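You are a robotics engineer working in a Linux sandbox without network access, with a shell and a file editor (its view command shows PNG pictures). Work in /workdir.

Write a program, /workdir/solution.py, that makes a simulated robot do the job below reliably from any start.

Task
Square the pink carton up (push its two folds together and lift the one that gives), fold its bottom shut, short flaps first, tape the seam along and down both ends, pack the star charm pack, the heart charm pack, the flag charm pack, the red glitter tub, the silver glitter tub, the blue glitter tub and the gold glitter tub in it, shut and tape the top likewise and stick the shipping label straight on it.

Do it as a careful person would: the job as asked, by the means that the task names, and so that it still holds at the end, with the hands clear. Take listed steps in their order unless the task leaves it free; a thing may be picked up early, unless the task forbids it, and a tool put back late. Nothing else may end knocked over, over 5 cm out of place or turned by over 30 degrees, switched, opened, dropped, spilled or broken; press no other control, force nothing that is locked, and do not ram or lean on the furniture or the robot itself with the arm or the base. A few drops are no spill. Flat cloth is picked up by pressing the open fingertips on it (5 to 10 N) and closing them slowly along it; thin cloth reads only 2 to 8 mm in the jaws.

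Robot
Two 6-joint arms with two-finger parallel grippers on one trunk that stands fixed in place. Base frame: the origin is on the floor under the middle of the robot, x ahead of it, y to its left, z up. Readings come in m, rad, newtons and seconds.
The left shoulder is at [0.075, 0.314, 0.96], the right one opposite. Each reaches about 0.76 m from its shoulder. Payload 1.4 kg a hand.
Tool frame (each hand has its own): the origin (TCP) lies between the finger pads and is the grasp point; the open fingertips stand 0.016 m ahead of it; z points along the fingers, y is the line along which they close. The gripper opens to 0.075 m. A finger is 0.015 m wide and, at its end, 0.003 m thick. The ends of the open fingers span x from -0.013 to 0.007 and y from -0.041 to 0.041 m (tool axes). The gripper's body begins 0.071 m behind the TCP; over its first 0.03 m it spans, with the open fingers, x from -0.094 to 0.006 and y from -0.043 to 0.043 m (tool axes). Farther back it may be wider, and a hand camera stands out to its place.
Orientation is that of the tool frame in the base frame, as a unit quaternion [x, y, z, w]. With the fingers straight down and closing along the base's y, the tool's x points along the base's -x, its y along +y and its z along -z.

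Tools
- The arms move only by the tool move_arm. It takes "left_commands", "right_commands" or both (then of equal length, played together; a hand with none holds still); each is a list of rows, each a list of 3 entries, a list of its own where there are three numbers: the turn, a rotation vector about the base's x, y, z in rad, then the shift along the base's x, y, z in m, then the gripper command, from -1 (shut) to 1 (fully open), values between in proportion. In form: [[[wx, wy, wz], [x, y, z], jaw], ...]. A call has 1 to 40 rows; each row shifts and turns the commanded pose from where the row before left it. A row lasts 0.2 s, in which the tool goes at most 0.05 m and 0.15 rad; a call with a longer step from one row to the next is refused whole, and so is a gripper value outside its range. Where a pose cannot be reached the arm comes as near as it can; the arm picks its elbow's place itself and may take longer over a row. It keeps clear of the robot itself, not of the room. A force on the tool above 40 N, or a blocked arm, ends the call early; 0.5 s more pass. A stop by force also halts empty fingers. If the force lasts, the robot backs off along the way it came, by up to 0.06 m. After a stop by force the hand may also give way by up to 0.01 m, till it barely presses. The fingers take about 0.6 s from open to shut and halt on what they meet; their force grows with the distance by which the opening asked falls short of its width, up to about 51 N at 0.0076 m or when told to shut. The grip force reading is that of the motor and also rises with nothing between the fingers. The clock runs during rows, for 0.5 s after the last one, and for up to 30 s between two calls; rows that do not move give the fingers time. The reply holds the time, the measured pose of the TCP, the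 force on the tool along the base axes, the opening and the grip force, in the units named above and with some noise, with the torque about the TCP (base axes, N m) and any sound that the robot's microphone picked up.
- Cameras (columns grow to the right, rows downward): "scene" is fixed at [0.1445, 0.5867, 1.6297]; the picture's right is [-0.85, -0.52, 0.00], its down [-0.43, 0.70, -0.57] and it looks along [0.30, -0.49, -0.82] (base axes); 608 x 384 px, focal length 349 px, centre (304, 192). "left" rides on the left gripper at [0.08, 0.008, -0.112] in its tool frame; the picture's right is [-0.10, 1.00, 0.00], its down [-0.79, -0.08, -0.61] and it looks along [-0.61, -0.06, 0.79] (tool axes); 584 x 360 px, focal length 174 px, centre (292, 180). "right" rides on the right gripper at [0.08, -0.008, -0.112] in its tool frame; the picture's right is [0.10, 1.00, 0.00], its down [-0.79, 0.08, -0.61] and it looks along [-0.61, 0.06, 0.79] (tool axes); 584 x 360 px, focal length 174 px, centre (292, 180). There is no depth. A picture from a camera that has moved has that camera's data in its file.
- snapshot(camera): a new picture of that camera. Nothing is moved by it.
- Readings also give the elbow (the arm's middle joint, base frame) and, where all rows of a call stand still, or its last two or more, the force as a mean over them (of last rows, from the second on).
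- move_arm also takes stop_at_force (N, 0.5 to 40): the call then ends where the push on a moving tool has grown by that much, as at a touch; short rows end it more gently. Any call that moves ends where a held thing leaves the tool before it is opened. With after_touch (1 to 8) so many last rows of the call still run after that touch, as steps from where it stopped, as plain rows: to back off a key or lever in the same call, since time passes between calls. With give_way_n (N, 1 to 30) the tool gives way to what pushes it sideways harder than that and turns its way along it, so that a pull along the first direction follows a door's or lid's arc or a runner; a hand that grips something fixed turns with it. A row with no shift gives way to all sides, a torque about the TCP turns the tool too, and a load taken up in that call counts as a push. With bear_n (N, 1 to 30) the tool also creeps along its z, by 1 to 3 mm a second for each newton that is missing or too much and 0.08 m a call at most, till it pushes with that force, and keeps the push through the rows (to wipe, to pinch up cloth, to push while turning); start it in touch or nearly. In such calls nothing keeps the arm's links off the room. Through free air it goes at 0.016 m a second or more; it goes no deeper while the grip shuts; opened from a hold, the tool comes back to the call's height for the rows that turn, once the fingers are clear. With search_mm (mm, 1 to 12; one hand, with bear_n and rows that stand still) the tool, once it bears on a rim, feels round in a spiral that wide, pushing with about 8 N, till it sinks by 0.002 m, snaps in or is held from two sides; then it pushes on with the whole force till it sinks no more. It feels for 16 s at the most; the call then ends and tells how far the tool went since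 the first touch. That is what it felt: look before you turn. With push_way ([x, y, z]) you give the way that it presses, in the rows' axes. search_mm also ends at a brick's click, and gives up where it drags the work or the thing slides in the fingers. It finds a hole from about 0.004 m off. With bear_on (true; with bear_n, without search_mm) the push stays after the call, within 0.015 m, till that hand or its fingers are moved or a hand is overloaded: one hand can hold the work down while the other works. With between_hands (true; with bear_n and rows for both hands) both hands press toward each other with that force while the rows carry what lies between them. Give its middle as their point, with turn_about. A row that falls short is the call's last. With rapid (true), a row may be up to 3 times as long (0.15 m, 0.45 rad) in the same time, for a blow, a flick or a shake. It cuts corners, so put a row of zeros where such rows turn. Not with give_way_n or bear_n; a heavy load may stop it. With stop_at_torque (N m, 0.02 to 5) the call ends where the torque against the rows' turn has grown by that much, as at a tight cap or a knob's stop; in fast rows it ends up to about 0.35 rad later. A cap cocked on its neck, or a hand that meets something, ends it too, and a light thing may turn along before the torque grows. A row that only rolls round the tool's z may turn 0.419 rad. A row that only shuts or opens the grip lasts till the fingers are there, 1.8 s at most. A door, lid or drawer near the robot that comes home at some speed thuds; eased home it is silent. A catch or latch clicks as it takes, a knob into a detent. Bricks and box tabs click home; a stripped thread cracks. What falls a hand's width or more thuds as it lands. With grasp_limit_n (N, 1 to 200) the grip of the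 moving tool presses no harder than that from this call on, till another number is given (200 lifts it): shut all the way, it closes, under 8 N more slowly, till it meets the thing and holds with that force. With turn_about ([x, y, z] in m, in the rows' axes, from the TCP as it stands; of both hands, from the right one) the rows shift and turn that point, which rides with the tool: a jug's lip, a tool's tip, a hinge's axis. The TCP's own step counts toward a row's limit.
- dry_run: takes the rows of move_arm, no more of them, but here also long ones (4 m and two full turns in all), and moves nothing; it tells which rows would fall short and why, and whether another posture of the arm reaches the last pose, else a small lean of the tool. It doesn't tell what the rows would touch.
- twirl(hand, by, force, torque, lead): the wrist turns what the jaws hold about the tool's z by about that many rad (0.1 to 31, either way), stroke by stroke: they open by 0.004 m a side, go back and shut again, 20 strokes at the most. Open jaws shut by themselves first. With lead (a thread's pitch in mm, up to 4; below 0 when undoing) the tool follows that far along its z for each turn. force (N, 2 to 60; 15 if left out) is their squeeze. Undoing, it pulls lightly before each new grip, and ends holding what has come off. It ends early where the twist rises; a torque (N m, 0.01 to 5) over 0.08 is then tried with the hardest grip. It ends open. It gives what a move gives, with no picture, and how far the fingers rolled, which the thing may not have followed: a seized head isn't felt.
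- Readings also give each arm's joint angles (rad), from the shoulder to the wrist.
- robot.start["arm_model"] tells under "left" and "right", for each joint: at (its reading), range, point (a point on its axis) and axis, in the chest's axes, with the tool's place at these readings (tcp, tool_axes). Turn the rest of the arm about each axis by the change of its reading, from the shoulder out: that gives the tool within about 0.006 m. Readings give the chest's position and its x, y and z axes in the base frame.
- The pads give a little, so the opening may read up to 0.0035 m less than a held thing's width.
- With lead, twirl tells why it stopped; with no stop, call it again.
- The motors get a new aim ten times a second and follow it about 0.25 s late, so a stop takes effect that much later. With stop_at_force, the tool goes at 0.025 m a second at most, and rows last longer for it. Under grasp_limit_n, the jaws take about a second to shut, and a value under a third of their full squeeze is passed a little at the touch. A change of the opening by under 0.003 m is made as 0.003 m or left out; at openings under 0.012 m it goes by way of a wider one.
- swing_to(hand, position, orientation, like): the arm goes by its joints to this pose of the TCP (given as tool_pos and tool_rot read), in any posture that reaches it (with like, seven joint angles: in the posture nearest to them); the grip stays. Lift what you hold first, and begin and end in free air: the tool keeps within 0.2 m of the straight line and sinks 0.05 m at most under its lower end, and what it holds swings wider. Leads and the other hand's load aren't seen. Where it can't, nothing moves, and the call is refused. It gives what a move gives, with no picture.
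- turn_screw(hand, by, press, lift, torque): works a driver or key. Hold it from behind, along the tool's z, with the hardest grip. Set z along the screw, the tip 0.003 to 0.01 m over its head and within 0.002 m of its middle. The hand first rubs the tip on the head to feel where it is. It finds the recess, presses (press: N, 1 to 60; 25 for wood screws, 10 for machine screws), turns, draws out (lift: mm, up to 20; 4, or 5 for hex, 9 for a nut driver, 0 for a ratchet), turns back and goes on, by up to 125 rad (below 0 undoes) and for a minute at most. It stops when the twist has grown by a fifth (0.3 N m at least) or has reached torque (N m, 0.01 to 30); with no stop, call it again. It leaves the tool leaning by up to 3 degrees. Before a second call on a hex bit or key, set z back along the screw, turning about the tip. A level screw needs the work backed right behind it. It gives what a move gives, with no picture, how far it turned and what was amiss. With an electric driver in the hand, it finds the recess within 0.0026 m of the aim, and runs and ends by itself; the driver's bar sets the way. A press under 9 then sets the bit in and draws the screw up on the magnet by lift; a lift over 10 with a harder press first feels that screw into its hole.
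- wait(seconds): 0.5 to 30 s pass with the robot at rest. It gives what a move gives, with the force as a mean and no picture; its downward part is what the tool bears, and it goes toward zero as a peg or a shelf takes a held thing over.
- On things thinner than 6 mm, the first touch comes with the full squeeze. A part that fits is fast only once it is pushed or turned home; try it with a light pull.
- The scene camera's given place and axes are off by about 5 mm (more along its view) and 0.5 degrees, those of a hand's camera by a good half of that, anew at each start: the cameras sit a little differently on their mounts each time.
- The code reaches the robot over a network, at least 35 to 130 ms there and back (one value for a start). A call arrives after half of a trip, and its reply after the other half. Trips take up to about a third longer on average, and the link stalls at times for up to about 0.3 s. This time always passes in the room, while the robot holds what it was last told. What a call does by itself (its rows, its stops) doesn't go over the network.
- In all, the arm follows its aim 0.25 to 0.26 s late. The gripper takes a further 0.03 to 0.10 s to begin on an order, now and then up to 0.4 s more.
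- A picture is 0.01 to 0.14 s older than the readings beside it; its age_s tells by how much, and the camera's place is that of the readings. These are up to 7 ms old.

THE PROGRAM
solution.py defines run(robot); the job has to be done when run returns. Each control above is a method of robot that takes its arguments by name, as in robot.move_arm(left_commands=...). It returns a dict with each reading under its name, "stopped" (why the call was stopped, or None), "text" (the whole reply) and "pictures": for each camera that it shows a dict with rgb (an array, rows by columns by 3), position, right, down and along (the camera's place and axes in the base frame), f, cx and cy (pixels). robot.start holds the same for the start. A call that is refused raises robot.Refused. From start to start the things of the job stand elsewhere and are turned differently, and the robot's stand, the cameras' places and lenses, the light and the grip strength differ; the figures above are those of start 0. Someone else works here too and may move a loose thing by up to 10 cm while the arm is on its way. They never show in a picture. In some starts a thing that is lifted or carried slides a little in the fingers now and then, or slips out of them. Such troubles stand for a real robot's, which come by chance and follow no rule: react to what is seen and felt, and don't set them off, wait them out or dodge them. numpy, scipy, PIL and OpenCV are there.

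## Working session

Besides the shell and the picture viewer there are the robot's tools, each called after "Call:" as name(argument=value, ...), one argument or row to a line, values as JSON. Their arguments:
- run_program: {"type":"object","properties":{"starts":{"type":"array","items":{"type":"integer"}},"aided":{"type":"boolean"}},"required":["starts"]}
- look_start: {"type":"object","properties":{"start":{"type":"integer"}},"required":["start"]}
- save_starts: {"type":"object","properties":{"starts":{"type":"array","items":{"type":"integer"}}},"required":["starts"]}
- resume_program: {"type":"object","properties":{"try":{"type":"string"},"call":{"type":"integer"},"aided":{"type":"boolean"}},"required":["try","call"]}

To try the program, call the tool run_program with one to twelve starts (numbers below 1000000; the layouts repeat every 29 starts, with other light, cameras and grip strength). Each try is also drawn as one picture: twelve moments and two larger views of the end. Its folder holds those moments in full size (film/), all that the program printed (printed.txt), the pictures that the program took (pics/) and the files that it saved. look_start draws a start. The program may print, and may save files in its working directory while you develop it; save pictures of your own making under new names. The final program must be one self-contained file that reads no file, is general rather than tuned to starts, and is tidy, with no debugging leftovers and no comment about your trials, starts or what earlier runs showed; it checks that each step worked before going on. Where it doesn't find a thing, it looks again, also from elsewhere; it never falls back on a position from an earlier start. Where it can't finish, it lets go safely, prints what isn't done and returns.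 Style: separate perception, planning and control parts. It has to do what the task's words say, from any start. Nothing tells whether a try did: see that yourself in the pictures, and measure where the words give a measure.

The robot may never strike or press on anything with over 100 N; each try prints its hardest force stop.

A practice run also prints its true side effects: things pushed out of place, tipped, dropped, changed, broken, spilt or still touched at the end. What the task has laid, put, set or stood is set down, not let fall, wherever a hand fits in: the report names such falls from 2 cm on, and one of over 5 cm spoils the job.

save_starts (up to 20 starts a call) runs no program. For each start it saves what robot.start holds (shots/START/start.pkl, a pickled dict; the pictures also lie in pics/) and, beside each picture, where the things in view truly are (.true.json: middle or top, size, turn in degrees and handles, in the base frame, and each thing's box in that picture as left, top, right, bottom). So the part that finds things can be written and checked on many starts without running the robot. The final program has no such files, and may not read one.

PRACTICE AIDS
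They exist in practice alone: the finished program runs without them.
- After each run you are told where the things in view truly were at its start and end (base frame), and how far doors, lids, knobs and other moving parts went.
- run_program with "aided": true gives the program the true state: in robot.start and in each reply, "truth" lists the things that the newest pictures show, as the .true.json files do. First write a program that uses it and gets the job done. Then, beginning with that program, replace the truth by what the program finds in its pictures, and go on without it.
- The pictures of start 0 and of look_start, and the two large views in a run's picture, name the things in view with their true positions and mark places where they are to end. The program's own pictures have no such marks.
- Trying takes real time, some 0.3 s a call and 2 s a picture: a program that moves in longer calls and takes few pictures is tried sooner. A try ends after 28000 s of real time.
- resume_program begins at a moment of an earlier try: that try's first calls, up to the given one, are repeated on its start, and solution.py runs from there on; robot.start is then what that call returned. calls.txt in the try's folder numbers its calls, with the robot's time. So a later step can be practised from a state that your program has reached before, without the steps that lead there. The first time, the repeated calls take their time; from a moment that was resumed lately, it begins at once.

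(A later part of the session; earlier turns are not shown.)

View /workdir/runs/072_start131/film.png

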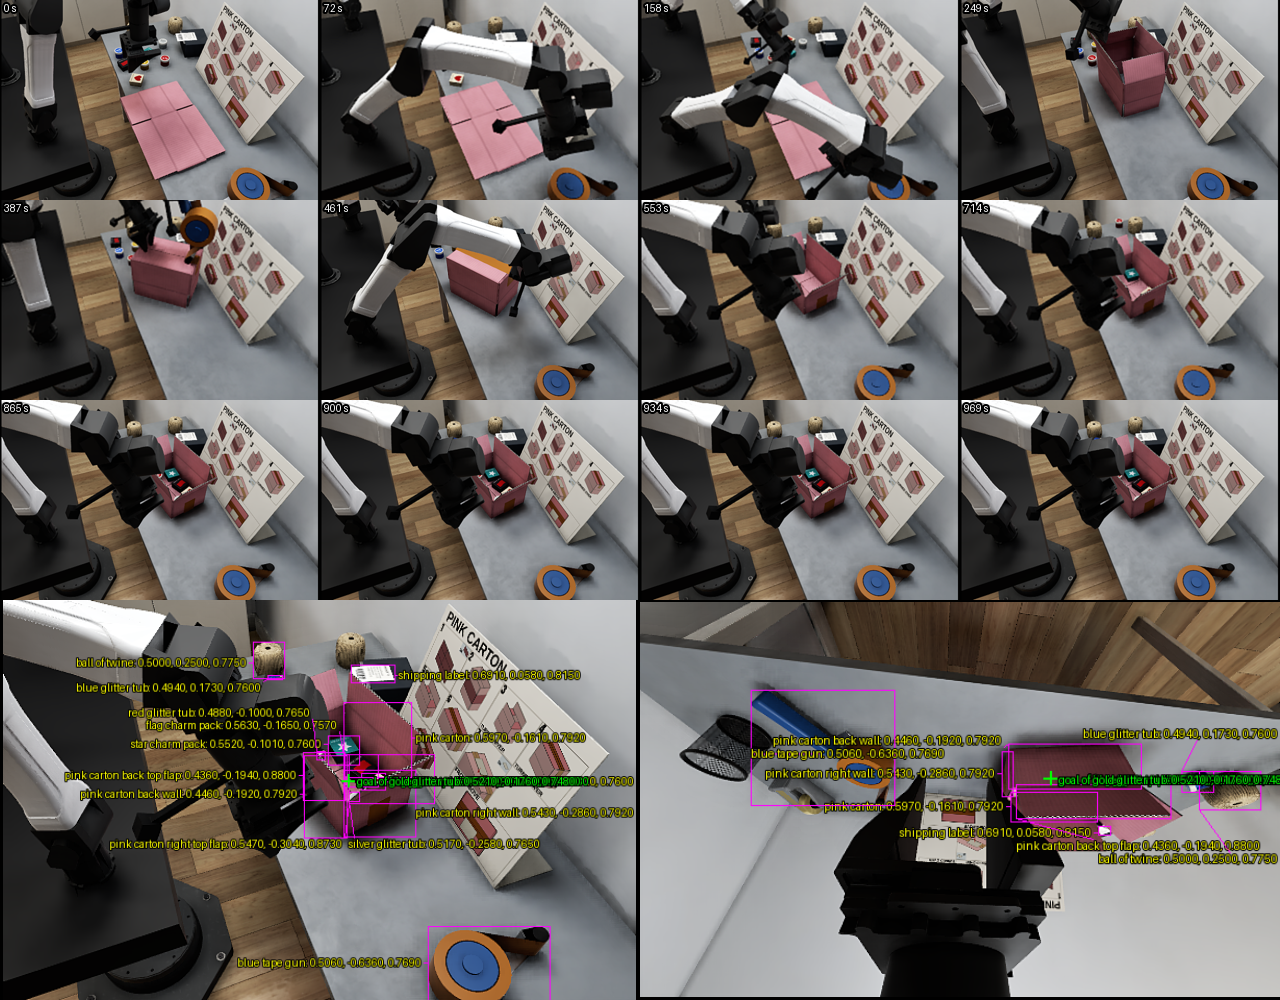

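```bash
cd /workdir; cat pv.py; tail -60 runs/072_start131/calls.txt | cut -c1-200; ls runs/072_start131/pics/*.png | tail -32 | xargs -n1 basename | tr '\n' ' '
```

```text
import sys,numpy as np,cv2
from PIL import Image
# usage: pv.py cols run_start name..   (pictures of a try by their file names)
cols=int(sys.argv[1]); d=sys.argv[2]; T=[]
for n in sys.argv[3:]:
    n,*c=n.split(':'); f=f'runs/{d}/pics/{n}.png' if not n.startswith('film') else f'runs/{d}/{n}.png'
    im=np.array(Image.open(f).convert('RGB'))
    if c: x,y,w,h=map(int,c[0].split(',')); im=im[y:y+h,x:x+w]
    W=1280//cols; im=cv2.resize(im,(W,int(W*0.625)),interpolation=cv2.INTER_CUBIC); cv2.putText(im,n,(4,18),0,0.6,(255,255,0),2); T.append(im)
while len(T)%cols: T.append(np.zeros_like(T[0]))
Image.fromarray(np.vstack([np.hstack(T[i:i+cols]) for i in range(0,len(T),cols)])).save('v/a.png')
629 887.7 s snapshot
630 888.8 s move_arm
631 889.8 s move_arm
632 890.6 s move_arm
633 892.2 s move_arm
634 893.4 s move_arm
635 895.8 s move_arm
636 899.6 s move_arm
637 899.7 s snapshot
638 899.8 s snapshot
639 899.9 s snapshot
640 904.0 s move_arm
641 904.1 s snapshot
642 904.2 s snapshot
643 904.3 s snapshot
644 908.2 s move_arm
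645 908.2 s snapshot
646 910.7 s move_arm
647 910.8 s snapshot
648 912.4 s move_arm
649 912.5 s snapshot
650 914.0 s move_arm
651 914.0 s snapshot
652 917.1 s move_arm
653 918.4 s move_arm
654 922.1 s move_arm
655 922.1 s snapshot
656 923.2 s move_arm
657 924.4 s move_arm
658 925.2 s move_arm
659 926.8 s move_arm
660 928.0 s move_arm
661 930.4 s move_arm
662 934.1 s move_arm
663 934.2 s snapshot
664 934.3 s snapshot
665 934.4 s snapshot
666 938.5 s move_arm
667 938.6 s snapshot
668 938.7 s snapshot
669 938.8 s snapshot
670 942.6 s move_arm
671 942.7 s snapshot
672 945.2 s move_arm
673 945.3 s snapshot
674 947.0 s move_arm
675 947.1 s snapshot
676 948.8 s move_arm
677 948.8 s snapshot
678 951.9 s move_arm
679 953.2 s move_arm
680 956.9 s move_arm
681 957.0 s snapshot
682 958.1 s move_arm
683 959.1 s move_arm
684 959.9 s move_arm
685 961.5 s move_arm
686 962.7 s move_arm
687 965.1 s move_arm
688 968.7 s move_arm
657_left.png 658_right.png 660_scene.png 661_left.png 662_right.png 664_scene.png 666_left.png 668_left.png 670_left.png 674_left.png 682_scene.png 683_left.png 684_right.png 686_scene.png 687_left.png 688_right.png 690_scene.png 692_left.png 694_left.png 696_left.png 700_left.png 708_scene.png 709_left.png 710_right.png 712_scene.png 713_left.png 714_right.png 716_scene.png 718_left.png 720_left.png 722_left.png 726_left.png 
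```

```bash
cd /workdir; ls runs/072_start131/pics/*.png | xargs -n1 basename | tr '\n' ' '; cat prog/m_pack.py; cat prog/b_things.py | sed -n 1,244p | grep -n "class Thing" -A60
```

```text
000_left.png 000_right.png 000_scene.png 004_scene.png 007_left.png 009_left.png 012_left.png 014_left.png 017_left.png 019_left.png 022_left.png 024_left.png 027_left.png 029_left.png 033_right.png 036_right.png 038_right.png 041_right.png 044_right.png 046_right.png 049_right.png 051_right.png 054_right.png 059_left.png 073_left.png 077_left.png 091_left.png 095_left.png 109_left.png 112_left.png 126_left.png 130_scene.png 131_left.png 132_right.png 159_scene.png 160_left.png 161_right.png 163_scene.png 164_right.png 175_scene.png 176_left.png 177_right.png 189_scene.png 190_left.png 191_right.png 203_scene.png 204_left.png 205_right.png 220_scene.png 221_left.png 222_right.png 225_scene.png 226_left.png 227_right.png 254_scene.png 255_left.png 256_right.png 275_scene.png 276_left.png 277_right.png 280_right.png 294_right.png 296_right.png 304_right.png 306_scene.png 307_left.png 352_right.png 355_right.png 357_scene.png 358_left.png 359_right.png 361_scene.png 362_left.png 363_right.png 372_scene.png 373_left.png 374_right.png 376_scene.png 377_left.png 378_right.png 396_scene.png 397_left.png 398_right.png 400_scene.png 401_right.png 411_scene.png 412_left.png 413_right.png 415_scene.png 416_left.png 417_right.png 426_scene.png 427_left.png 428_right.png 431_left.png 443_left.png 446_left.png 459_left.png 462_left.png 475_left.png 478_left.png 490_left.png 493_right.png 501_scene.png 502_right.png 512_left.png 524_left.png 528_right.png 535_scene.png 536_right.png 546_left.png 558_left.png 562_right.png 569_scene.png 570_right.png 580_left.png 592_left.png 596_right.png 603_scene.png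 604_right.png 614_left.png 626_left.png 629_right.png 637_scene.png 638_right.png 648_left.png 656_scene.png 657_left.png 658_right.png 660_scene.png 661_left.png 662_right.png 664_scene.png 666_left.png 668_left.png 670_left.png 674_left.png 682_scene.png 683_left.png 684_right.png 686_scene.png 687_left.png 688_right.png 690_scene.png 692_left.png 694_left.png 696_left.png 700_left.png 708_scene.png 709_left.png 710_right.png 712_scene.png 713_left.png 714_right.png 716_scene.png 718_left.png 720_left.png 722_left.png 726_left.png from l_tape import *

# ---------------------------------------------------------------------------------------------------------------------
# Control: packing
# ---------------------------------------------------------------------------------------------------------------------


class Packer(Worker):
    """Packs the goods with the right hand, to which the left one brings those that it can't take where they stand."""

    def __init__(self, rig, eyes, porter):
        super().__init__(rig, eyes)
        self.porter = porter

    def flare(self):
        """Bends both short flaps outward at once, which makes room for the hand."""
        rig, carton = self.rig, self.scene.carton
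        starts = dict(zip(HANDS, (carton.angle("near"), carton.angle("far"))))
        ready = {hand: flaring(carton, hand, starts[hand], 0.014)[0] for hand in HANDS}
        self.go({hand: shifted(T, 0.045 * Z) for hand, T in ready.items()}, SHUT)
        self.eyes.check_unmoved(*HANDS)
        rig.track(ready, speed=0.1)
        for angle in (-8, -25, -42, -54, -60):
            rig.track({hand: flaring(carton, hand, min(angle, starts[hand])) for hand in HANDS}, speed=0.08)
        rig.relax()
        back = {hand: flaring(carton, hand, -25, 0.008)[0] for hand in HANDS}
        rig.move({hand: [flaring(carton, hand, -42, 0.002)[0], T, shifted(T, 0.05 * Z)] for hand, T in back.items()}, speed=0.1)
        carton = self.eyes.carton(carton.folded(near=-27, far=-27), loose=SIDES)
        expect(max(carton.angle("near"), carton.angle("far")) < -17, "a short flap sprang back")

    def grasp(self, thing):
        return stowing_grasp(thing, self.scene.solids("table", thing.kind))

    def bring(self, kind, first):
        """Has a thing set down where the right hand can take it; for the first in turn that place is cleared if need be."""
        def handy(thing):
            return self.grasp(thing)[1]

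        scene = self.scene
        if handy(scene.goods[kind]) < 0.3:
            self.porter.shift(kind, scene.handover(), [scene.carton.solid()], handy)
        if first and handy(scene.goods[kind]) < 0.08:
            self.porter.hand_over(kind, [scene.carton.solid()], handy)
        return handy(scene.goods[kind]) > 0.08

    def pack(self, count):
        """Packs the goods in their order till so many are in; one that can't be got at yet waits for the next."""
        scene = self.scene
        if scene.missing():
            self.eyes.goods(scene.missing())
        while len(scene.packed) < count:
            waiting = [kind for kind in GOODS if kind in scene.goods]
            kind = next((kind for kind in waiting if self.bring(kind, kind == waiting[0])), None)
            self.stow(kind or max(waiting, key=lambda kind: self.grasp(scene.goods[kind])[1]))

    def stow(self, kind):
        rig, scene = self.rig, self.scene
        self.go({"left": REST["left"]})
        self.porter.take("right", kind, self.grasp)
        self.go({"right": Stowage.way(scene.carton, kind)[0]})
        scene.carton = self.eyes.glance("right") or self.eyes.carton(scene.carton, ["left"], lean=2)
        *way, down = Stowage.way(scene.carton, kind)
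        for T in way:
            rig.track({"right": T}, speed=0.12)
        if self.settle("right", [blend(way[-1], down, 0.7)]) is None:
            rig.move({"right": down}, speed=0.04, hold=1)
        self.porter.unload()
        scene.packed += (kind,)
        rig.move({"right": jaw_for(rig.opening("right") + 0.01)}, hold=2)
        rig.move({"right": way[::-1]}, speed=0.12)
177:class Thing:
178-    """A thing on the table. Of one that has fallen over it is not known which of its sides the fingers will meet."""
179-
180-    kind: Kind
181-    place: np.ndarray
182-    yaw: float = 0.0
183-    fallen: bool = False
184-
185-    def widths(self):
186-        return (0.05, 0.04, 0.036, 0.026) if self.fallen else (2 * self.kind.half,)
187-
188-    def yaws(self):
189-        """The ways from which it is taken by two opposite sides."""
190-        return wrap(self.yaw + np.arange(0, 360, 90 if self.fallen else self.kind.symmetry or 15))
191-
192-    def solid(self):
193-        half = self.kind.half
194-        return Solid(upright(self.place, self.yaw), (-half, -half, 0), (half, half, 2 * half if self.fallen else self.kind.height))
195-
196-
197-def feeder(label):
198-    """The box that holds the label out toward the robot, and the label's free end."""
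199-    T = upright(label.place, wrap(label.yaw, 180))
200-    return [Solid(T, (-0.022, -0.053, 0), (0.1, 0.053, LABEL.height)), Solid(T, (-0.046, -0.031, 0.068), (0, 0.031, 0.08))]
201-
202-
203-class Gun:
204-    """The tape gun in its own frame: x from the handle toward the roller, z along the roll's axis, up as it should lie.
205-
206-    `ATTITUDES` gives its pitch for each roll about the handle at which it may come to rest after a fall. `TIPPING` gives
207-    the roll and pitch in which it is let go to get it nearer to lying right, and the roll at which it then rests.
208-    """
209-
210-    WEIGHT, WIDTH, THICKNESS = 3.6, 0.023, 0.032
211-    HUB, ROLLER, BALANCE, GRIP = vec(0.038, 0.011, 0), vec(0.1435, -0.0525, 0), vec(0.03, 0, 0), vec(-0.055, -0.017, -0.006)
212-    BALLS = np.array([(0.036, 0.0115, 0, 0.058), (0.135, -0.045, 0, 0.034), (0.09, -0.02, 0, 0.04),
213-                      *[(x, -0.017, 0, 0.02) for x in (-0.05, -0.08, -0.11, -0.14)]])
214-    ROLL, CORE = drum(HUB, 0.054, -0.027, 0.023), drum(HUB, 0.0365, 0.0225, 0.0228)
215-    HANDLE = np.vstack([block((-0.152, -0.017 - y, -z), (-0.024, -0.017 + y, z)) for y, z in ((0.011, 0.01), (0.005, 0.016))])
216-    PLATE = np.array([(x, y, -0.029) for x, y in ((-0.035, -0.035), (-0.035, 0.022), (0.07, 0.022), (0.149, -0.049), (0.142, -0.061))])
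217-    HULL = np.vstack([ROLL, HANDLE, PLATE, drum(ROLLER, 0.01, -0.027, 0.025)])
218-    ATTITUDES = {0: 0.0, 180: 4.0, -90: 21.5, 90: 6.7}
219-    TIPPING = {180: (-95, 6.0, -90), -90: (-40, 0.0, 0), 90: (40, 3.0, 0)}
220-
221-    @classmethod
222-    def lying(cls, roll, pitch=None):
223-        """Its pose where it touches a level top, in a frame on that top."""
224-        R = rot(Y, -(cls.ATTITUDES[roll] if pitch is None else pitch)) @ rot(X, roll)
225-        return frame(-(cls.HULL @ R[2]).min() * Z, R)
226-
227-    @classmethod
228-    def attitude(cls, G):
229-        return max(cls.ATTITUDES, key=lambda roll: G[2, 1] * sin(roll) + G[2, 2] * cos(roll))
230-
231-    @classmethod
232-    def parts(cls, G):
233-        core = cls.CORE - 0.049 * Z * (G[2, 2] < -0.5)
234-        return {"orange": [apply(G, cls.ROLL)], "blue": [apply(G, core), apply(G, cls.HANDLE)]}
235-
236-    @classmethod
237-    def spheres(cls, G):
```

```bash
cd /workdir; cat prog/d_finders.py
```

```text
from c_sight import *
from scipy.linalg import block_diag
from scipy.ndimage import maximum_filter1d

# ---------------------------------------------------------------------------------------------------------------------
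# Perception: calibrating the arms on the flat carton, and finding the things of the job
# ---------------------------------------------------------------------------------------------------------------------


def spread(*deviations):
    return np.diag(np.hstack(deviations) ** 2)


class Optics:
    """Knows where the cameras truly are, and turns pictures into views."""

    # The readings are close to the truth in the middle of the work space; most of their error is in the wrist.
    MIDDLE = vec(0.05, 0.62, 1.52, 0.98, 1.53, 0.2)
    OFFSETS, OFFSET_SPREAD = vec(0, 0.009, 0.006, 0, 0, 0), vec(0.01, 0.007, 0.009, 0.045, 0.03, 0.045)

    def __init__(self, pictures, tools):
        self.given = {hand: inv(tools[hand]) @ camera_pose(pictures[hand]) for hand in HANDS}
        self.biases = {hand: self.bias(hand, np.r_[self.OFFSETS, np.zeros(9)]) for hand in HANDS}
        self.scene = np.eye(4)

    def bias(self, hand, values):
        arm = Arm(hand)
        error = arm.pose(self.MIDDLE + values[:6] + arm.sag(self.MIDDLE))[:3, 3] - arm.pose(self.MIDDLE)[:3, 3]
        return Bias(arm, self.given[hand] @ twist(values[9:]), values[:6], values[6:9] - error)

    def view(self, camera, picture, opening, arms):
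        """`arms` are spheres round those parts of the robot that may be in the way."""
        view = View(camera, picture)
        self.place(view)
        view.hide_balls(arms)
        if camera in HANDS:
            view.hide(hand_parts(opening), view.pose @ inv(self.biases[camera].mount))
        return view

    def place(self, view):
        if view.camera in HANDS:
            bias = self.biases[view.camera]
            view.pose = bias.true(view.given @ inv(self.given[view.camera])) @ bias.mount
        else:
            view.pose = view.given @ self.scene

    def fit_mount(self, hand, views):
        """The camera's place on the tool, from the outline of the open fingers."""
        bare = [view.above_row(205) for view in views if view.camera == hand]
        fingers = {"black": finger_parts(0.075)}
        return fit_outline(lambda x: (fingers, [self.given[hand] @ twist(x)] * len(bare)), np.zeros(6),
                           spread([0.003] * 3, [0.004] * 3), bare, (14, 7, 3, 2), (1e-5, 1e-5))

    def calibrate(self, views, carton):
        """Fits the errors of both arms and all cameras to many views of the flat carton."""
        start = [*carton.place, np.radians(carton.yaw), *np.zeros(6)]
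        priors = [spread(0.02, 0.02, 0.05, 0.005, 0.005, 0.008, [0.009] * 3)]
        for hand in HANDS:
            mount = self.fit_mount(hand, views)
            start += [*self.OFFSETS, 0, 0, 0, *mount.values]
            priors += [spread(self.OFFSET_SPREAD, [0.0025] * 3), mount.covariance + spread([0.001] * 3, [0.005] * 3)]
        joints = {}
        for view in views:
            if view.camera in HANDS:
                arm = self.biases[view.camera].arm
                q = arm.solve(view.given @ inv(self.given[view.camera]))[0]
                joints[view] = q + arm.sag(q)

        def model(x):
            self.biases = {hand: self.bias(hand, values) for hand, values in zip(HANDS, x[9:].reshape(2, 15))}
            self.scene, poses = twist(x[3:9]), []
            for view in views:
                bias = self.biases.get(view.camera)
                poses.append(shifted(bias.arm.pose(joints[view] + bias.offsets), bias.shift) @ bias.mount if bias
                             else view.given @ self.scene)
            return {"lit pink": replace(carton, place=x[:2], yaw=np.degrees(x[2])).upper_face()}, poses

        fit = fit_outline(model, np.array(start), block_diag(*priors), views, (30, 30, 20, 12, 7, 4, 3, 3))
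        for view, pose in zip(views, model(fit.values)[1]):
            view.pose = pose
        return replace(carton, place=fit.values[:2], yaw=np.degrees(fit.values[2])), fit.agreement


def find_thing(views, kind, low, high, taken=(), base=TABLE):
    """The best match for a kind of thing within an area, and its score."""
    def yaws(first, last, step):
        return np.arange(first, last, step) if kind.symmetry else [0.0]

    height, margin = base + kind.height, kind.half + 0.015
    plan = Plan(views, np.subtract(low, margin), np.add(high, margin), height, 0.002)
    place, yaw, _ = plan.match(kind.zones, kind.shape, yaws(-kind.symmetry / 2, kind.symmetry / 2, 9), taken)
    plan = Plan(views, place - margin - 0.025, place + margin + 0.025, height, 0.001)
    place, yaw, score = plan.match(kind.zones, kind.shape, yaws(yaw - 9, yaw + 10, 1.5), taken)
    return Thing(kind, place, yaw), score


def find_goods(views, kinds, front, taken):
    """Those of the goods that are found on the table. A match at its back, where pictures stand, counts for less.

    The silver tub comes last, as the other tubs' rims resemble it.
    """
    found = {}
    for kind in sorted(kinds, key=lambda kind: "silver" in kind.name):
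        others = taken + [other.place for other in found.values()]
        matches = [find_thing(views, kind, (front + near, -0.35), (front + far, 0.45), others) for near, far in ((0, 0.29), (0.3, 0.42))]
        thing, score = max(((thing, score * (0.85 if thing.place[0] > front + 0.335 else 1)) for thing, score in matches),
                           key=lambda match: match[1])
        if score > 0.62:
            found[kind] = thing
    return found


def find_lumps(views, low, high, solids):
    """The places and yaws at which something of the goods' size is seen in an area besides the solids, the sharpest first."""
    plan = Plan([view.without([solid.corners() for solid in solids]) for view in views], low, high, TABLE + 0.022, 0.002)
    odd = cv2.morphologyEx(np.uint8(plan.layer("odd").T > 0.5), cv2.MORPH_CLOSE, np.ones((4, 4)))
    odd = cv2.morphologyEx(odd, cv2.MORPH_OPEN, cv2.getStructuringElement(cv2.MORPH_ELLIPSE, (11, 11)))
    edges, lumps = cv2.dilate(plan.layer("edge").T, np.ones((3, 3))), []
    for rim in cv2.findContours(odd, cv2.RETR_EXTERNAL, cv2.CHAIN_APPROX_NONE)[0]:
        middle, size, yaw = cv2.minAreaRect(rim)
        sharpness = sample(edges, rim).mean()
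        if plan.step * min(size) < 0.07 and plan.step * max(size) < 0.11 and sharpness > 0.6:
            lumps.append((sharpness, low + plan.step * vec(*middle), yaw))
    return [lump[1:] for lump in sorted(lumps, key=lambda lump: -lump[0])]


def search_carton(views, guess, span, turn):
    """The place and yaw, roughly, at which the carton's shape covers the most pink and the least else."""
    masks = []
    for view in views:
        pink = view.layer("pink")[0] * view.clear
        masks.append(cv2.resize(2 * pink - view.clear, None, fx=0.25, fy=0.25, interpolation=cv2.INTER_AREA) / (pink.sum() + 500))
    best = -np.inf, guess
    for yaw in guess.yaw + np.arange(-turn, turn + 1, 7.5):
        corners = np.vstack(replace(guess, yaw=yaw).parts())
        for shift in grid((-span, -span), (span + 0.001, span + 0.001), 0.0, 0.02).reshape(-1, 3):
            score = 0
            for view, mask in zip(views, masks):
                hull = cv2.convexHull((view.project(corners + shift).clip(-2e4, 2e4) * 4).astype(np.int32))
                score += mask[cv2.fillConvexPoly(np.zeros(mask.shape, np.uint8), hull, 1, shift=4) > 0].sum()
            if score > best[0]:
                best = score, replace(guess, place=guess.place + shift[:2], yaw=yaw)
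    return best[1]


def fit_carton(views, guess, lean=6.0, flaps=15.0):
    """The carton that fits the pink outline best; lean and flaps tell how far those may be from the guess."""
    def carton(x):
        return replace(guess, place=x[:2], yaw=np.degrees(x[2]), lean=np.degrees(x[3]), flaps=tuple(np.degrees(x[4:])))

    start = np.r_[guess.place, np.radians([guess.yaw, guess.lean, *guess.flaps])]
    prior = spread(0.02, 0.02, np.radians([8, lean, *np.broadcast_to(flaps, 4)]) + 1e-4)
    poses = [view.pose for view in views]
    fit = fit_outline(lambda x: ({"pink": carton(x).parts()}, poses), start, prior, views, (20, 14, 9, 6, 4, 3), (0.0015, 0.004))
    return carton(fit.values), fit


def flap_angle(views, carton, side, expected):
    """The angle at which the edges of a flap, whose cut faces stand out pale, lie best on edges in the pictures.

    The views may differ by a few degrees; of two angles that fit about as well, the one nearer the expected is taken.
    """
    half, angles = (LONG if side in HANDS else SHORT) / 2 - SLOT, np.arange(-45, 96, 1.5)
    edges = [(x, 0, FLAP) for x in np.linspace(0.004 - half, half - 0.004, 30)]
    edges += [(x, BOARD / 2, z) for x in (-half, half) for z in np.linspace(0.025, FLAP - 0.004, 8)]
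    points, score = np.array([apply(carton.flap(side, angle), edges) for angle in angles]), -8 * ramp(abs(angles - 2 - expected), 0, 25)
    for view in views:
        pixels = view.project(points)
        match = ((sample(view.edges(), pixels) - 0.4) * (sample(view.clear, pixels) > 0.99)).sum(1)
        score = score + maximum_filter1d(match, 5) + 0.3 * match
    return angles[score.argmax()] - 2


def tape_cover(views, carton):
    """The shares of the seam and of the upper parts of the near and the far wall that are seen to be under tape."""
    seam = [(x, y, BOARD / 2) for x in np.linspace(-0.1, 0.1, 21) for y in (-0.004, 0.004)]
    near, far = ([(end * (LONG / 2 + BOARD), 0, -z) for z in np.linspace(0.008, 0.032, 7)] for end in (-1, 1))
    shares = []
    for points, normal in ((seam, Z), (near, -X), (far, X)):
        facing = [view for view in views if (apply(inv(carton.frame()), view.pose[:3, 3]) - points[0]) @ normal > 0.05]
        taped = [sample(view.layer("orange")[0], view.project(apply(carton.frame(), points))) > 0.5 for view in facing]
        shares.append(np.any(taped, 0).mean() if facing else 1.0)
    return shares


def past_plate(views, G):
    """The views without what the gun's side plate hides in them."""
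    return [view.without([apply(G, Gun.PLATE)]) if apply(inv(G), view.pose[:3, 3])[2] < Gun.PLATE[0, 2] else view for view in views]


def fit_gun(views, guess):
    """The pose of the gun on the table, from the outlines of its roll and handle."""
    def pose(x):
        return frame(guess[:3, 3] + x[:3], matrix(x[3:]) @ guess[:3, :3])

    slack = 1e-4 if Gun.attitude(guess) == 0 else 0.02
    prior, poses = spread(0.012, 0.012, 1e-4, slack, slack, 0.12), [view.pose for view in views]
    return pose(fit_outline(lambda x: (Gun.parts(pose(x)), poses), np.zeros(6), prior, past_plate(views, guess), (14, 9, 6, 4, 3)).values)


def gun_areas(views, G):
    """For the roll and the handle of a gun in a pose, the area that is in sight and the area that has the gun's colours."""
    areas = np.full((2, 2), 1e-9)
    for view in past_plate(views, G):
        local, coloured = inv(view.pose) @ G, np.maximum(view.layer("orange")[0], view.layer("blue")[0])
        for sums, part in zip(areas.T, (Gun.ROLL, Gun.HANDLE)):
            mask = view.silhouette([apply(local, part)]) * view.clear
            sums += vec(mask.sum(), (mask * coloured).sum()) * (local[2, 3] / view.f) ** 2
    return areas


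def gun_near(views, guess):
    """The pose of the gun if views show it about where it is thought to lie, else None."""
    G = fit_gun(views, fit_gun(views, guess))
    seen, coloured = gun_areas(views, G)
    return G if (coloured > seen * (0.4, 0.7)).all() and seen.min() > 1.5e-4 else None


def gun_in_hand(view, guess):
    """The pose of the gun in the fingers, between which it may have slid and turned, from its roll's core; or None."""
    def pose(x):
        return guess @ frame(Gun.GRIP) @ twist(x) @ frame(-Gun.GRIP)

    fit = fit_outline(lambda x: ({"deep blue": [apply(pose(x), Gun.CORE)]}, [view.pose]), np.zeros(6),
                      spread(0.008, 0.002, 0.003, 1e-3, 0.04, 1e-3), [view], (40, 30, 20, 14, 9, 6, 4, 3))
    return pose(fit.values) if fit.agreement > 0.5 else None


def colour_share(views, colour, points):
    """For each of the points, the share of the views that show a colour there, among those that see it."""
    pixels = [view.project(points) for view in views]
    seen = np.array([sample(view.clear, at) > 0.99 for view, at in zip(views, pixels)])
    return (seen * [sample(view.layer(colour)[0], at) for view, at in zip(views, pixels)]).sum(0) / (seen.sum(0) + 0.3)


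def find_gun(views, rolls):
    """The pose of the gun, anywhere on the right hand's side of the table and at any of the given rolls; or None."""
    middle = vec(-0.095, Gun.GRIP[1], 0)
    handle = middle + np.outer(np.linspace(-0.05, 0.04, 7), X)
    rim = [Gun.HUB + 0.045 * vec(cos(angle), sin(angle), 0) for angle in range(30, 151, 20)]
    spots = grid((0.2, -0.9), (0.78, -0.05), TABLE + 0.026, 0.008).reshape(-1, 3)
    spots, found = spots[np.argsort(-colour_share(views, "blue", spots))[:250]], []
    for roll in rolls:
        turned = [upright((0, 0), yaw) @ Gun.lying(roll) for yaw in range(0, 360, 6)]
        poses = np.array([shifted(G, (spot - apply(G, middle)) * [1, 1, 0]) for G in turned for spot in spots])
        blue, orange = (colour_share(views, colour, points @ poses[:, :3, :3].swapaxes(1, 2) + poses[:, None, :3, 3]).mean(1)
                        for colour, points in (("blue", handle), ("orange", rim)))
        score = blue * (0.4 + orange)
        for _ in range(4):
            best = poses[score.argmax()]
            found.append(fit_gun(views, fit_gun(views, best)))
            score[np.linalg.norm((poses - best)[:, :3] @ vec(0.06, 0, 0, 1), axis=1) < 0.03] = 0
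    areas = [gun_areas(views, G).sum(1) for G in found]
    G, (seen, coloured) = max(zip(found, areas), key=lambda option: option[1] @ (-0.5, 1))
    return G if coloured > max(0.5 * seen, 0.003) else None


TABLE_AREA = (0.17, -0.95), (0.9, 0.6)


def table_edges(views):
    """The x of the table's front edge and the y of its left one."""
    plan = Plan(views, *TABLE_AREA, TABLE, 0.004)
    wood = plan.layer("wood")[:, 70:-70].mean(1)
    front = plan.points[np.flatnonzero(wood[:80] > 0.5 * wood.max()).max(), 0, 0] + plan.step
    strip = plan.layer("table")[abs(plan.points[:, 0, 0] - front - 0.02) < 0.013].mean(0)
    falling = np.convolve(strip, np.repeat([-1, 1], 10), "same") * (abs(plan.points[0, :, 1] - 0.39) < 0.17)
    return front, plan.points[0, falling.argmax(), 1]


def find_clutter(views, front, side, known):
    """Boxes round what stands on the table besides the known solids."""
    plan = Plan(views, *TABLE_AREA, TABLE, 0.004)
    cover = np.minimum(plan.layer("not table"), Plan(views, *TABLE_AREA, TABLE + 0.05, plan.step).layer("not table"))
    taken = (cv2.blur(cover, (3, 3)) > 0.4) & (abs(plan.points[..., 0] - front - 0.225) < 0.205) & (plan.points[..., 1] < side)
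    for solid in known:
        taken &= solid.distance(plan.points) > 0.012 + min(0.06, 1.1 * (solid.corners()[:, 2].max() - TABLE))
    taken = cv2.morphologyEx(np.uint8(taken), cv2.MORPH_CLOSE, np.ones((3, 3)))
    count, labels = cv2.connectedComponents(cv2.morphologyEx(taken, cv2.MORPH_OPEN, np.ones((5, 5))))
    solids = []
    for blob in (plan.points[labels == label] for label in range(1, count)):
        low, size = blob.min(0), np.ptp(blob, axis=0)
        if size[1] > 0.3 and low[0] > front + 0.3:
            solids.append(Solid(frame(low, rot(Y, 18)), (0, 0, 0), (0.1, size[1], 0.31)))
        elif len(blob) > 80:
            solids.append(Solid(frame(low), (0, 0, 0), size + (0.075 if low[1] > 0 else 0.1) * Z))
    return solids
```

```bash
cd /workdir; python3 pv.py 3 072_start131 027_left 614_left 626_left 648_left 666_left 668_left 670_left 674_left 700_left
```

```text
(no output)
```

View /workdir/v/a.png

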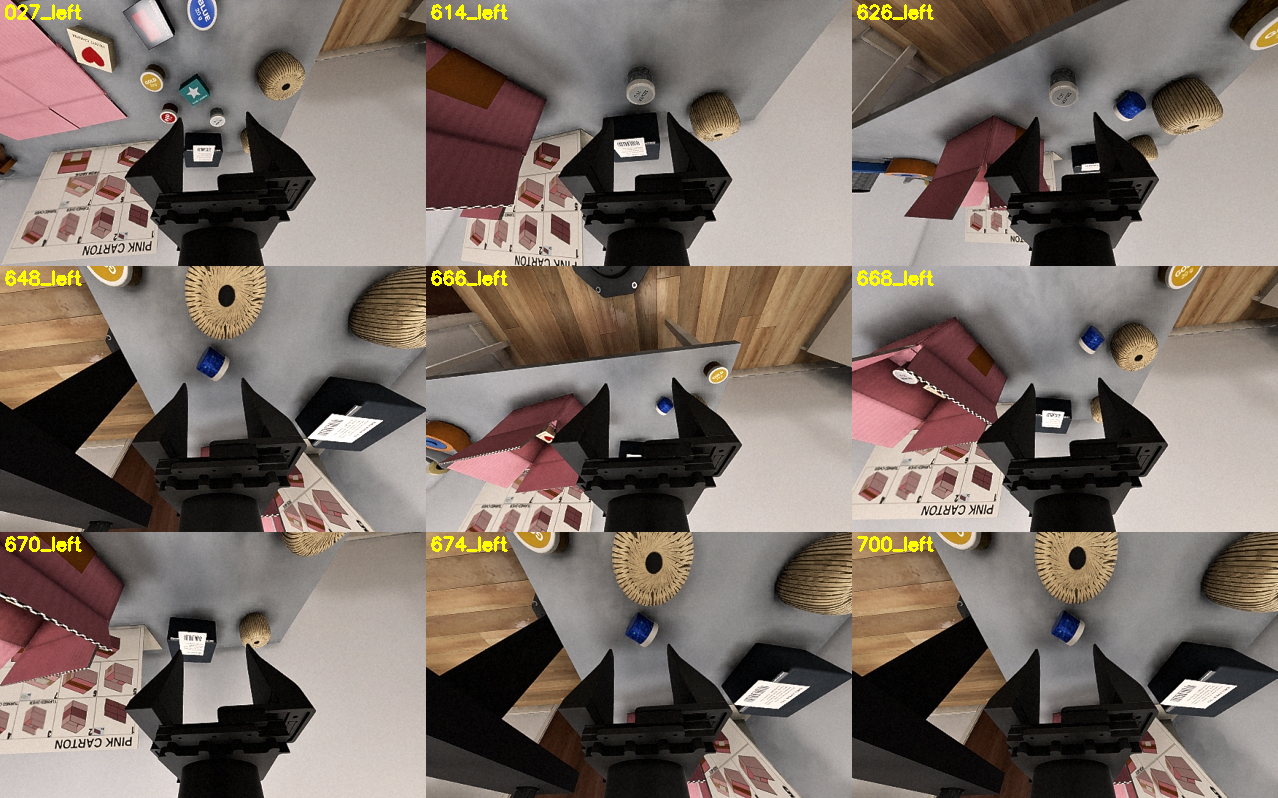

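```bash
cd /workdir; python3 pv.py 4 072_start131 059_left 073_left 077_left 091_left 095_left 109_left 112_left 126_left 431_left 443_left 446_left 459_left 462_left 475_left 478_left 490_left 512_left 524_left 546_left 558_left 580_left 592_left 604_right 614_left
```

```text
(no output)
```

View /workdir/v/a.png

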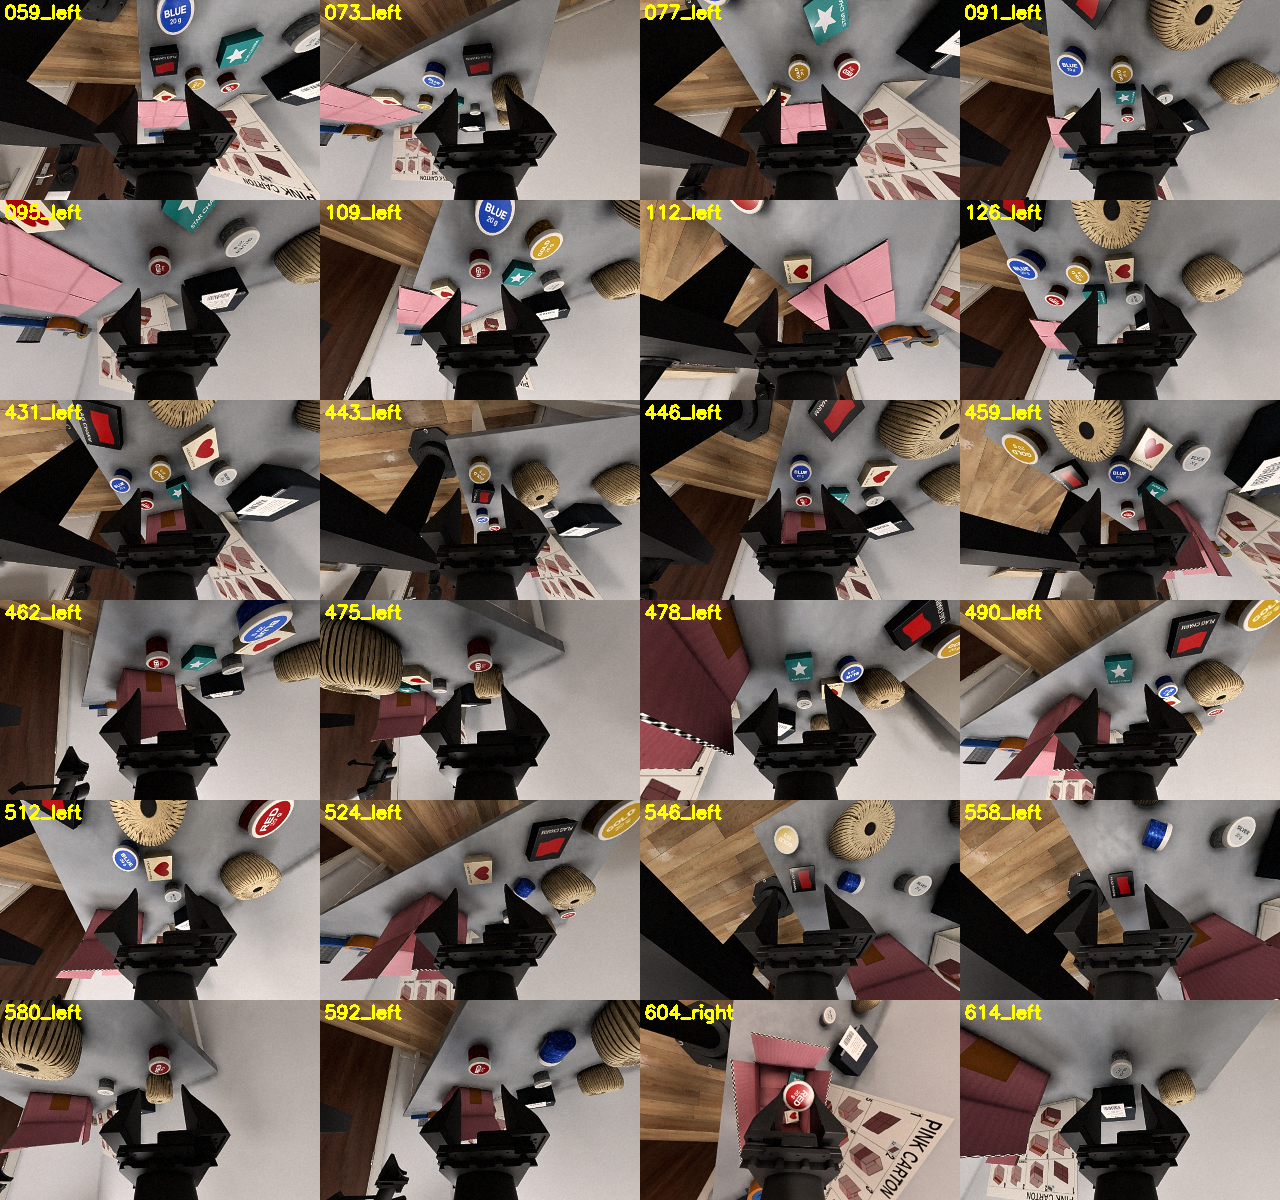

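```bash
cd /workdir; for s in 128 142 137; do echo == $s; ls runs/072_start$s/pics/*.png | xargs -n1 basename | tail -75 | tr '\n' ' '; echo; done
```

```text
== 128
000_scene.png 004_scene.png 007_left.png 009_left.png 012_left.png 014_left.png 017_left.png 019_left.png 022_left.png 024_left.png 027_left.png 029_left.png 033_right.png 036_right.png 038_right.png 041_right.png 044_right.png 046_right.png 049_right.png 051_right.png 054_right.png 058_right.png 073_right.png 077_left.png 091_left.png 095_left.png 109_left.png 112_scene.png 113_left.png 114_right.png 141_scene.png 142_left.png 143_right.png 145_scene.png 146_right.png 157_scene.png 158_left.png 159_right.png 171_scene.png 172_left.png 173_right.png 185_scene.png 186_left.png 187_right.png 202_scene.png 203_left.png 204_right.png 207_scene.png 208_left.png 209_right.png 236_scene.png 237_left.png 238_right.png 257_scene.png 258_left.png 259_right.png 262_right.png 274_scene.png 275_left.png 276_right.png 278_scene.png 279_left.png 280_right.png 283_scene.png 284_left.png 285_right.png 287_scene.png 288_left.png 289_right.png 292_scene.png 293_left.png 294_right.png 296_scene.png 297_left.png 298_right.png 
== 142
405_scene.png 406_left.png 407_right.png 409_scene.png 410_left.png 411_right.png 413_scene.png 415_left.png 417_left.png 419_left.png 423_left.png 435_left.png 439_right.png 447_scene.png 448_right.png 458_left.png 470_left.png 474_right.png 481_scene.png 482_right.png 492_left.png 504_left.png 508_right.png 515_scene.png 516_right.png 526_left.png 538_left.png 542_right.png 549_scene.png 550_right.png 560_right.png 567_scene.png 568_right.png 578_right.png 586_scene.png 587_right.png 597_right.png 604_scene.png 605_right.png 628_scene.png 629_left.png 630_right.png 633_scene.png 634_left.png 635_right.png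 660_scene.png 661_left.png 662_right.png 680_scene.png 681_left.png 682_right.png 685_right.png 696_scene.png 697_left.png 698_right.png 700_scene.png 701_left.png 702_right.png 703_scene.png 705_right.png 707_right.png 709_right.png 712_right.png 716_scene.png 717_left.png 718_right.png 720_scene.png 721_left.png 722_right.png 726_scene.png 727_left.png 728_right.png 730_scene.png 731_left.png 732_right.png 
== 137
236_left.png 237_right.png 256_scene.png 257_left.png 258_right.png 260_scene.png 261_left.png 262_right.png 271_scene.png 272_left.png 273_right.png 276_right.png 290_right.png 292_right.png 300_right.png 302_scene.png 303_left.png 346_right.png 350_scene.png 351_left.png 352_right.png 354_scene.png 355_left.png 356_right.png 359_right.png 372_right.png 375_right.png 382_right.png 384_scene.png 385_left.png 430_right.png 432_right.png 434_scene.png 435_left.png 436_right.png 439_scene.png 440_left.png 441_right.png 443_scene.png 444_left.png 445_right.png 458_scene.png 460_right.png 462_right.png 464_right.png 467_right.png 470_right.png 484_right.png 486_right.png 493_right.png 495_scene.png 496_left.png 540_right.png 542_right.png 545_scene.png 546_left.png 547_right.png 550_scene.png 551_left.png 552_right.png 554_scene.png 555_left.png 556_right.png 569_scene.png 571_right.png 573_right.png 575_right.png 578_right.png 581_right.png 594_right.png 597_right.png 604_right.png 606_scene.png 607_left.png 624_right.png 
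```

View /workdir/runs/072_start128/film.png

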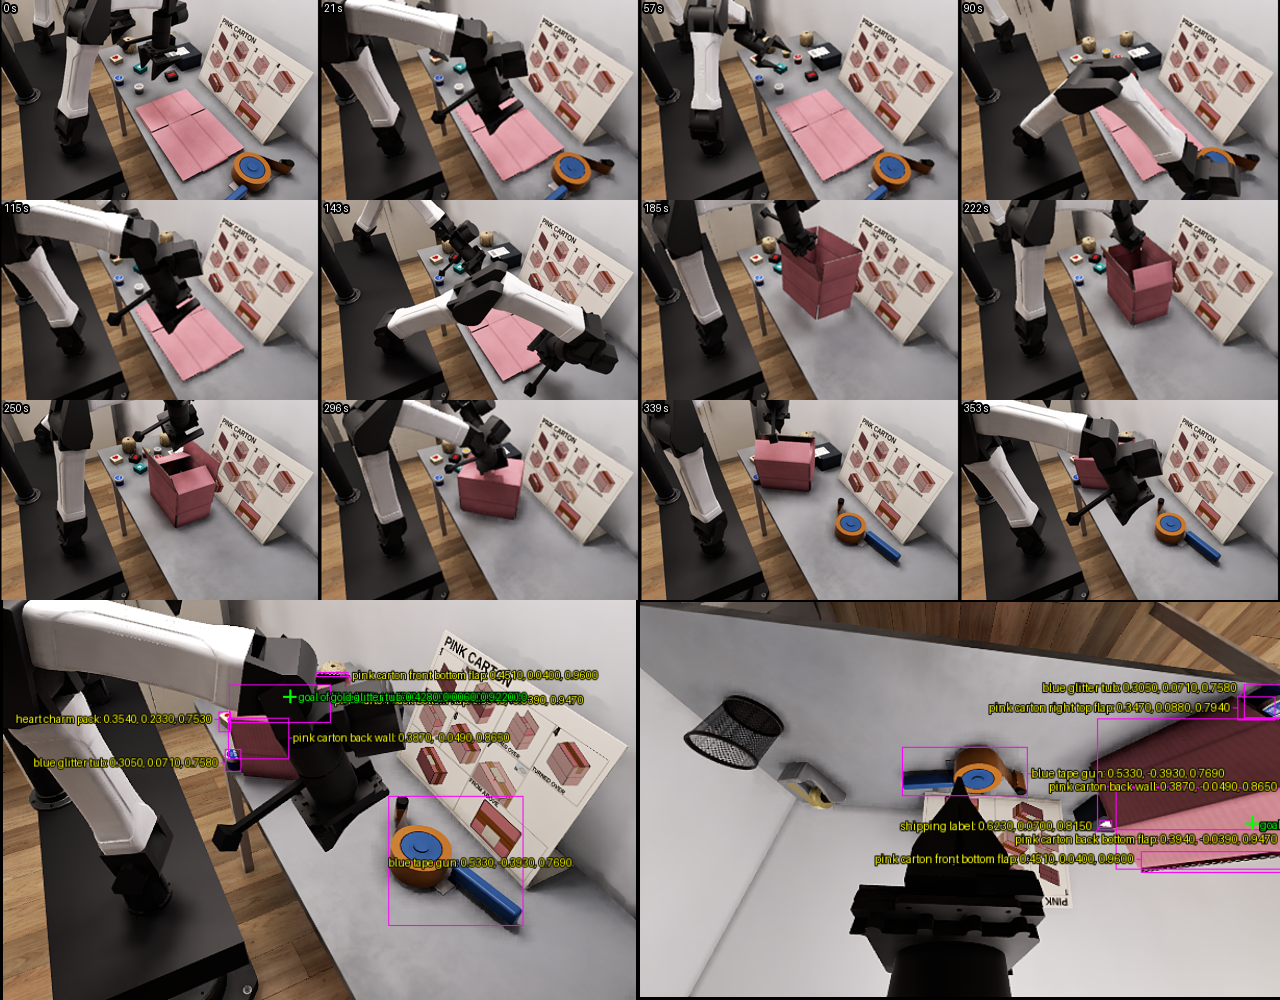

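View /workdir/runs/072_start142/film.png

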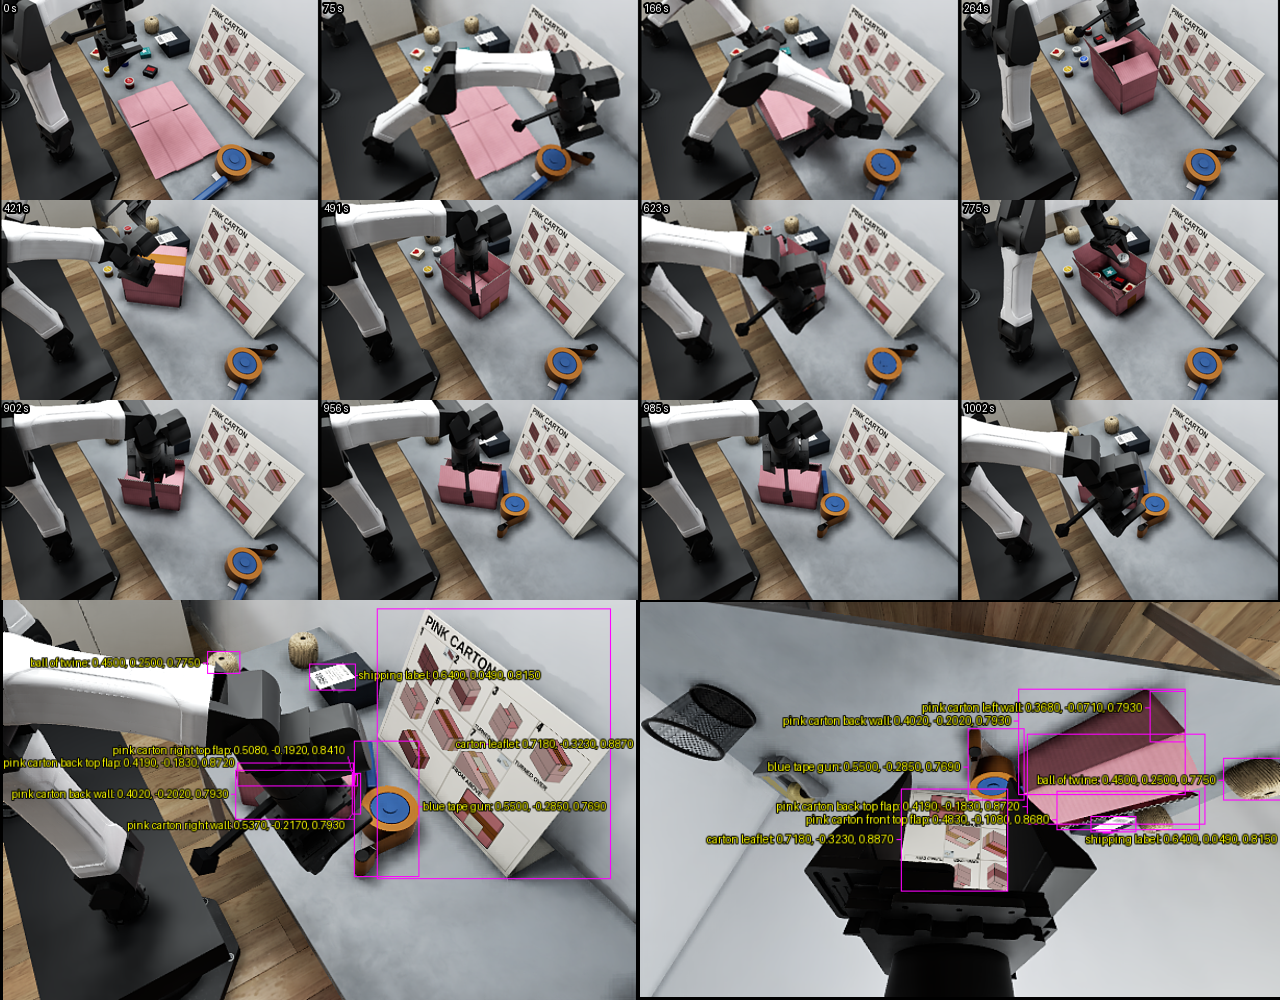

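View /workdir/runs/072_start137/film.png

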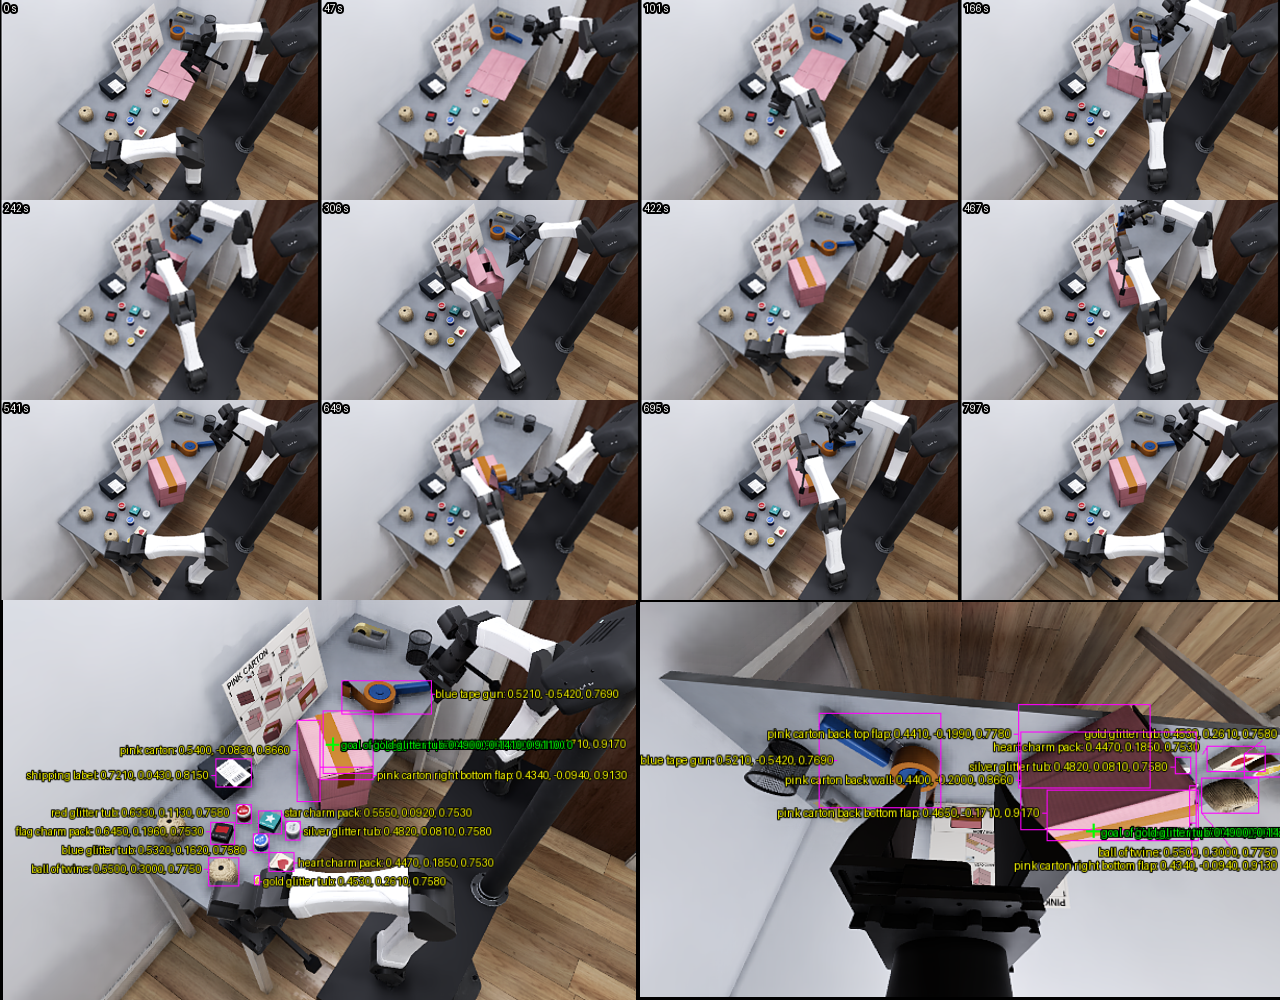

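```bash
cd /workdir; python3 pv.py 3 072_start137 300_right 346_right 352_right 432_right 434_scene:200,80,240,150 435_left 436_right 542_right 547_right; sed -n 310,330p runs/072_start137/calls.txt | tr '\n' ';'
```

```text
310 414.5 s move_arm;311 415.7 s move_arm;312 415.8 s snapshot;313 421.1 s move_arm;314 421.9 s swing_to;315 422.0 s snapshot;316 422.1 s snapshot;317 422.2 s snapshot;318 426.3 s move_arm;319 426.4 s snapshot;320 426.4 s snapshot;321 426.5 s snapshot;322 427.8 s move_arm;323 431.2 s move_arm;324 431.3 s snapshot;325 432.3 s move_arm;326 433.4 s move_arm;327 434.3 s move_arm;328 436.0 s move_arm;329 437.0 s move_arm;330 438.6 s move_arm;
```

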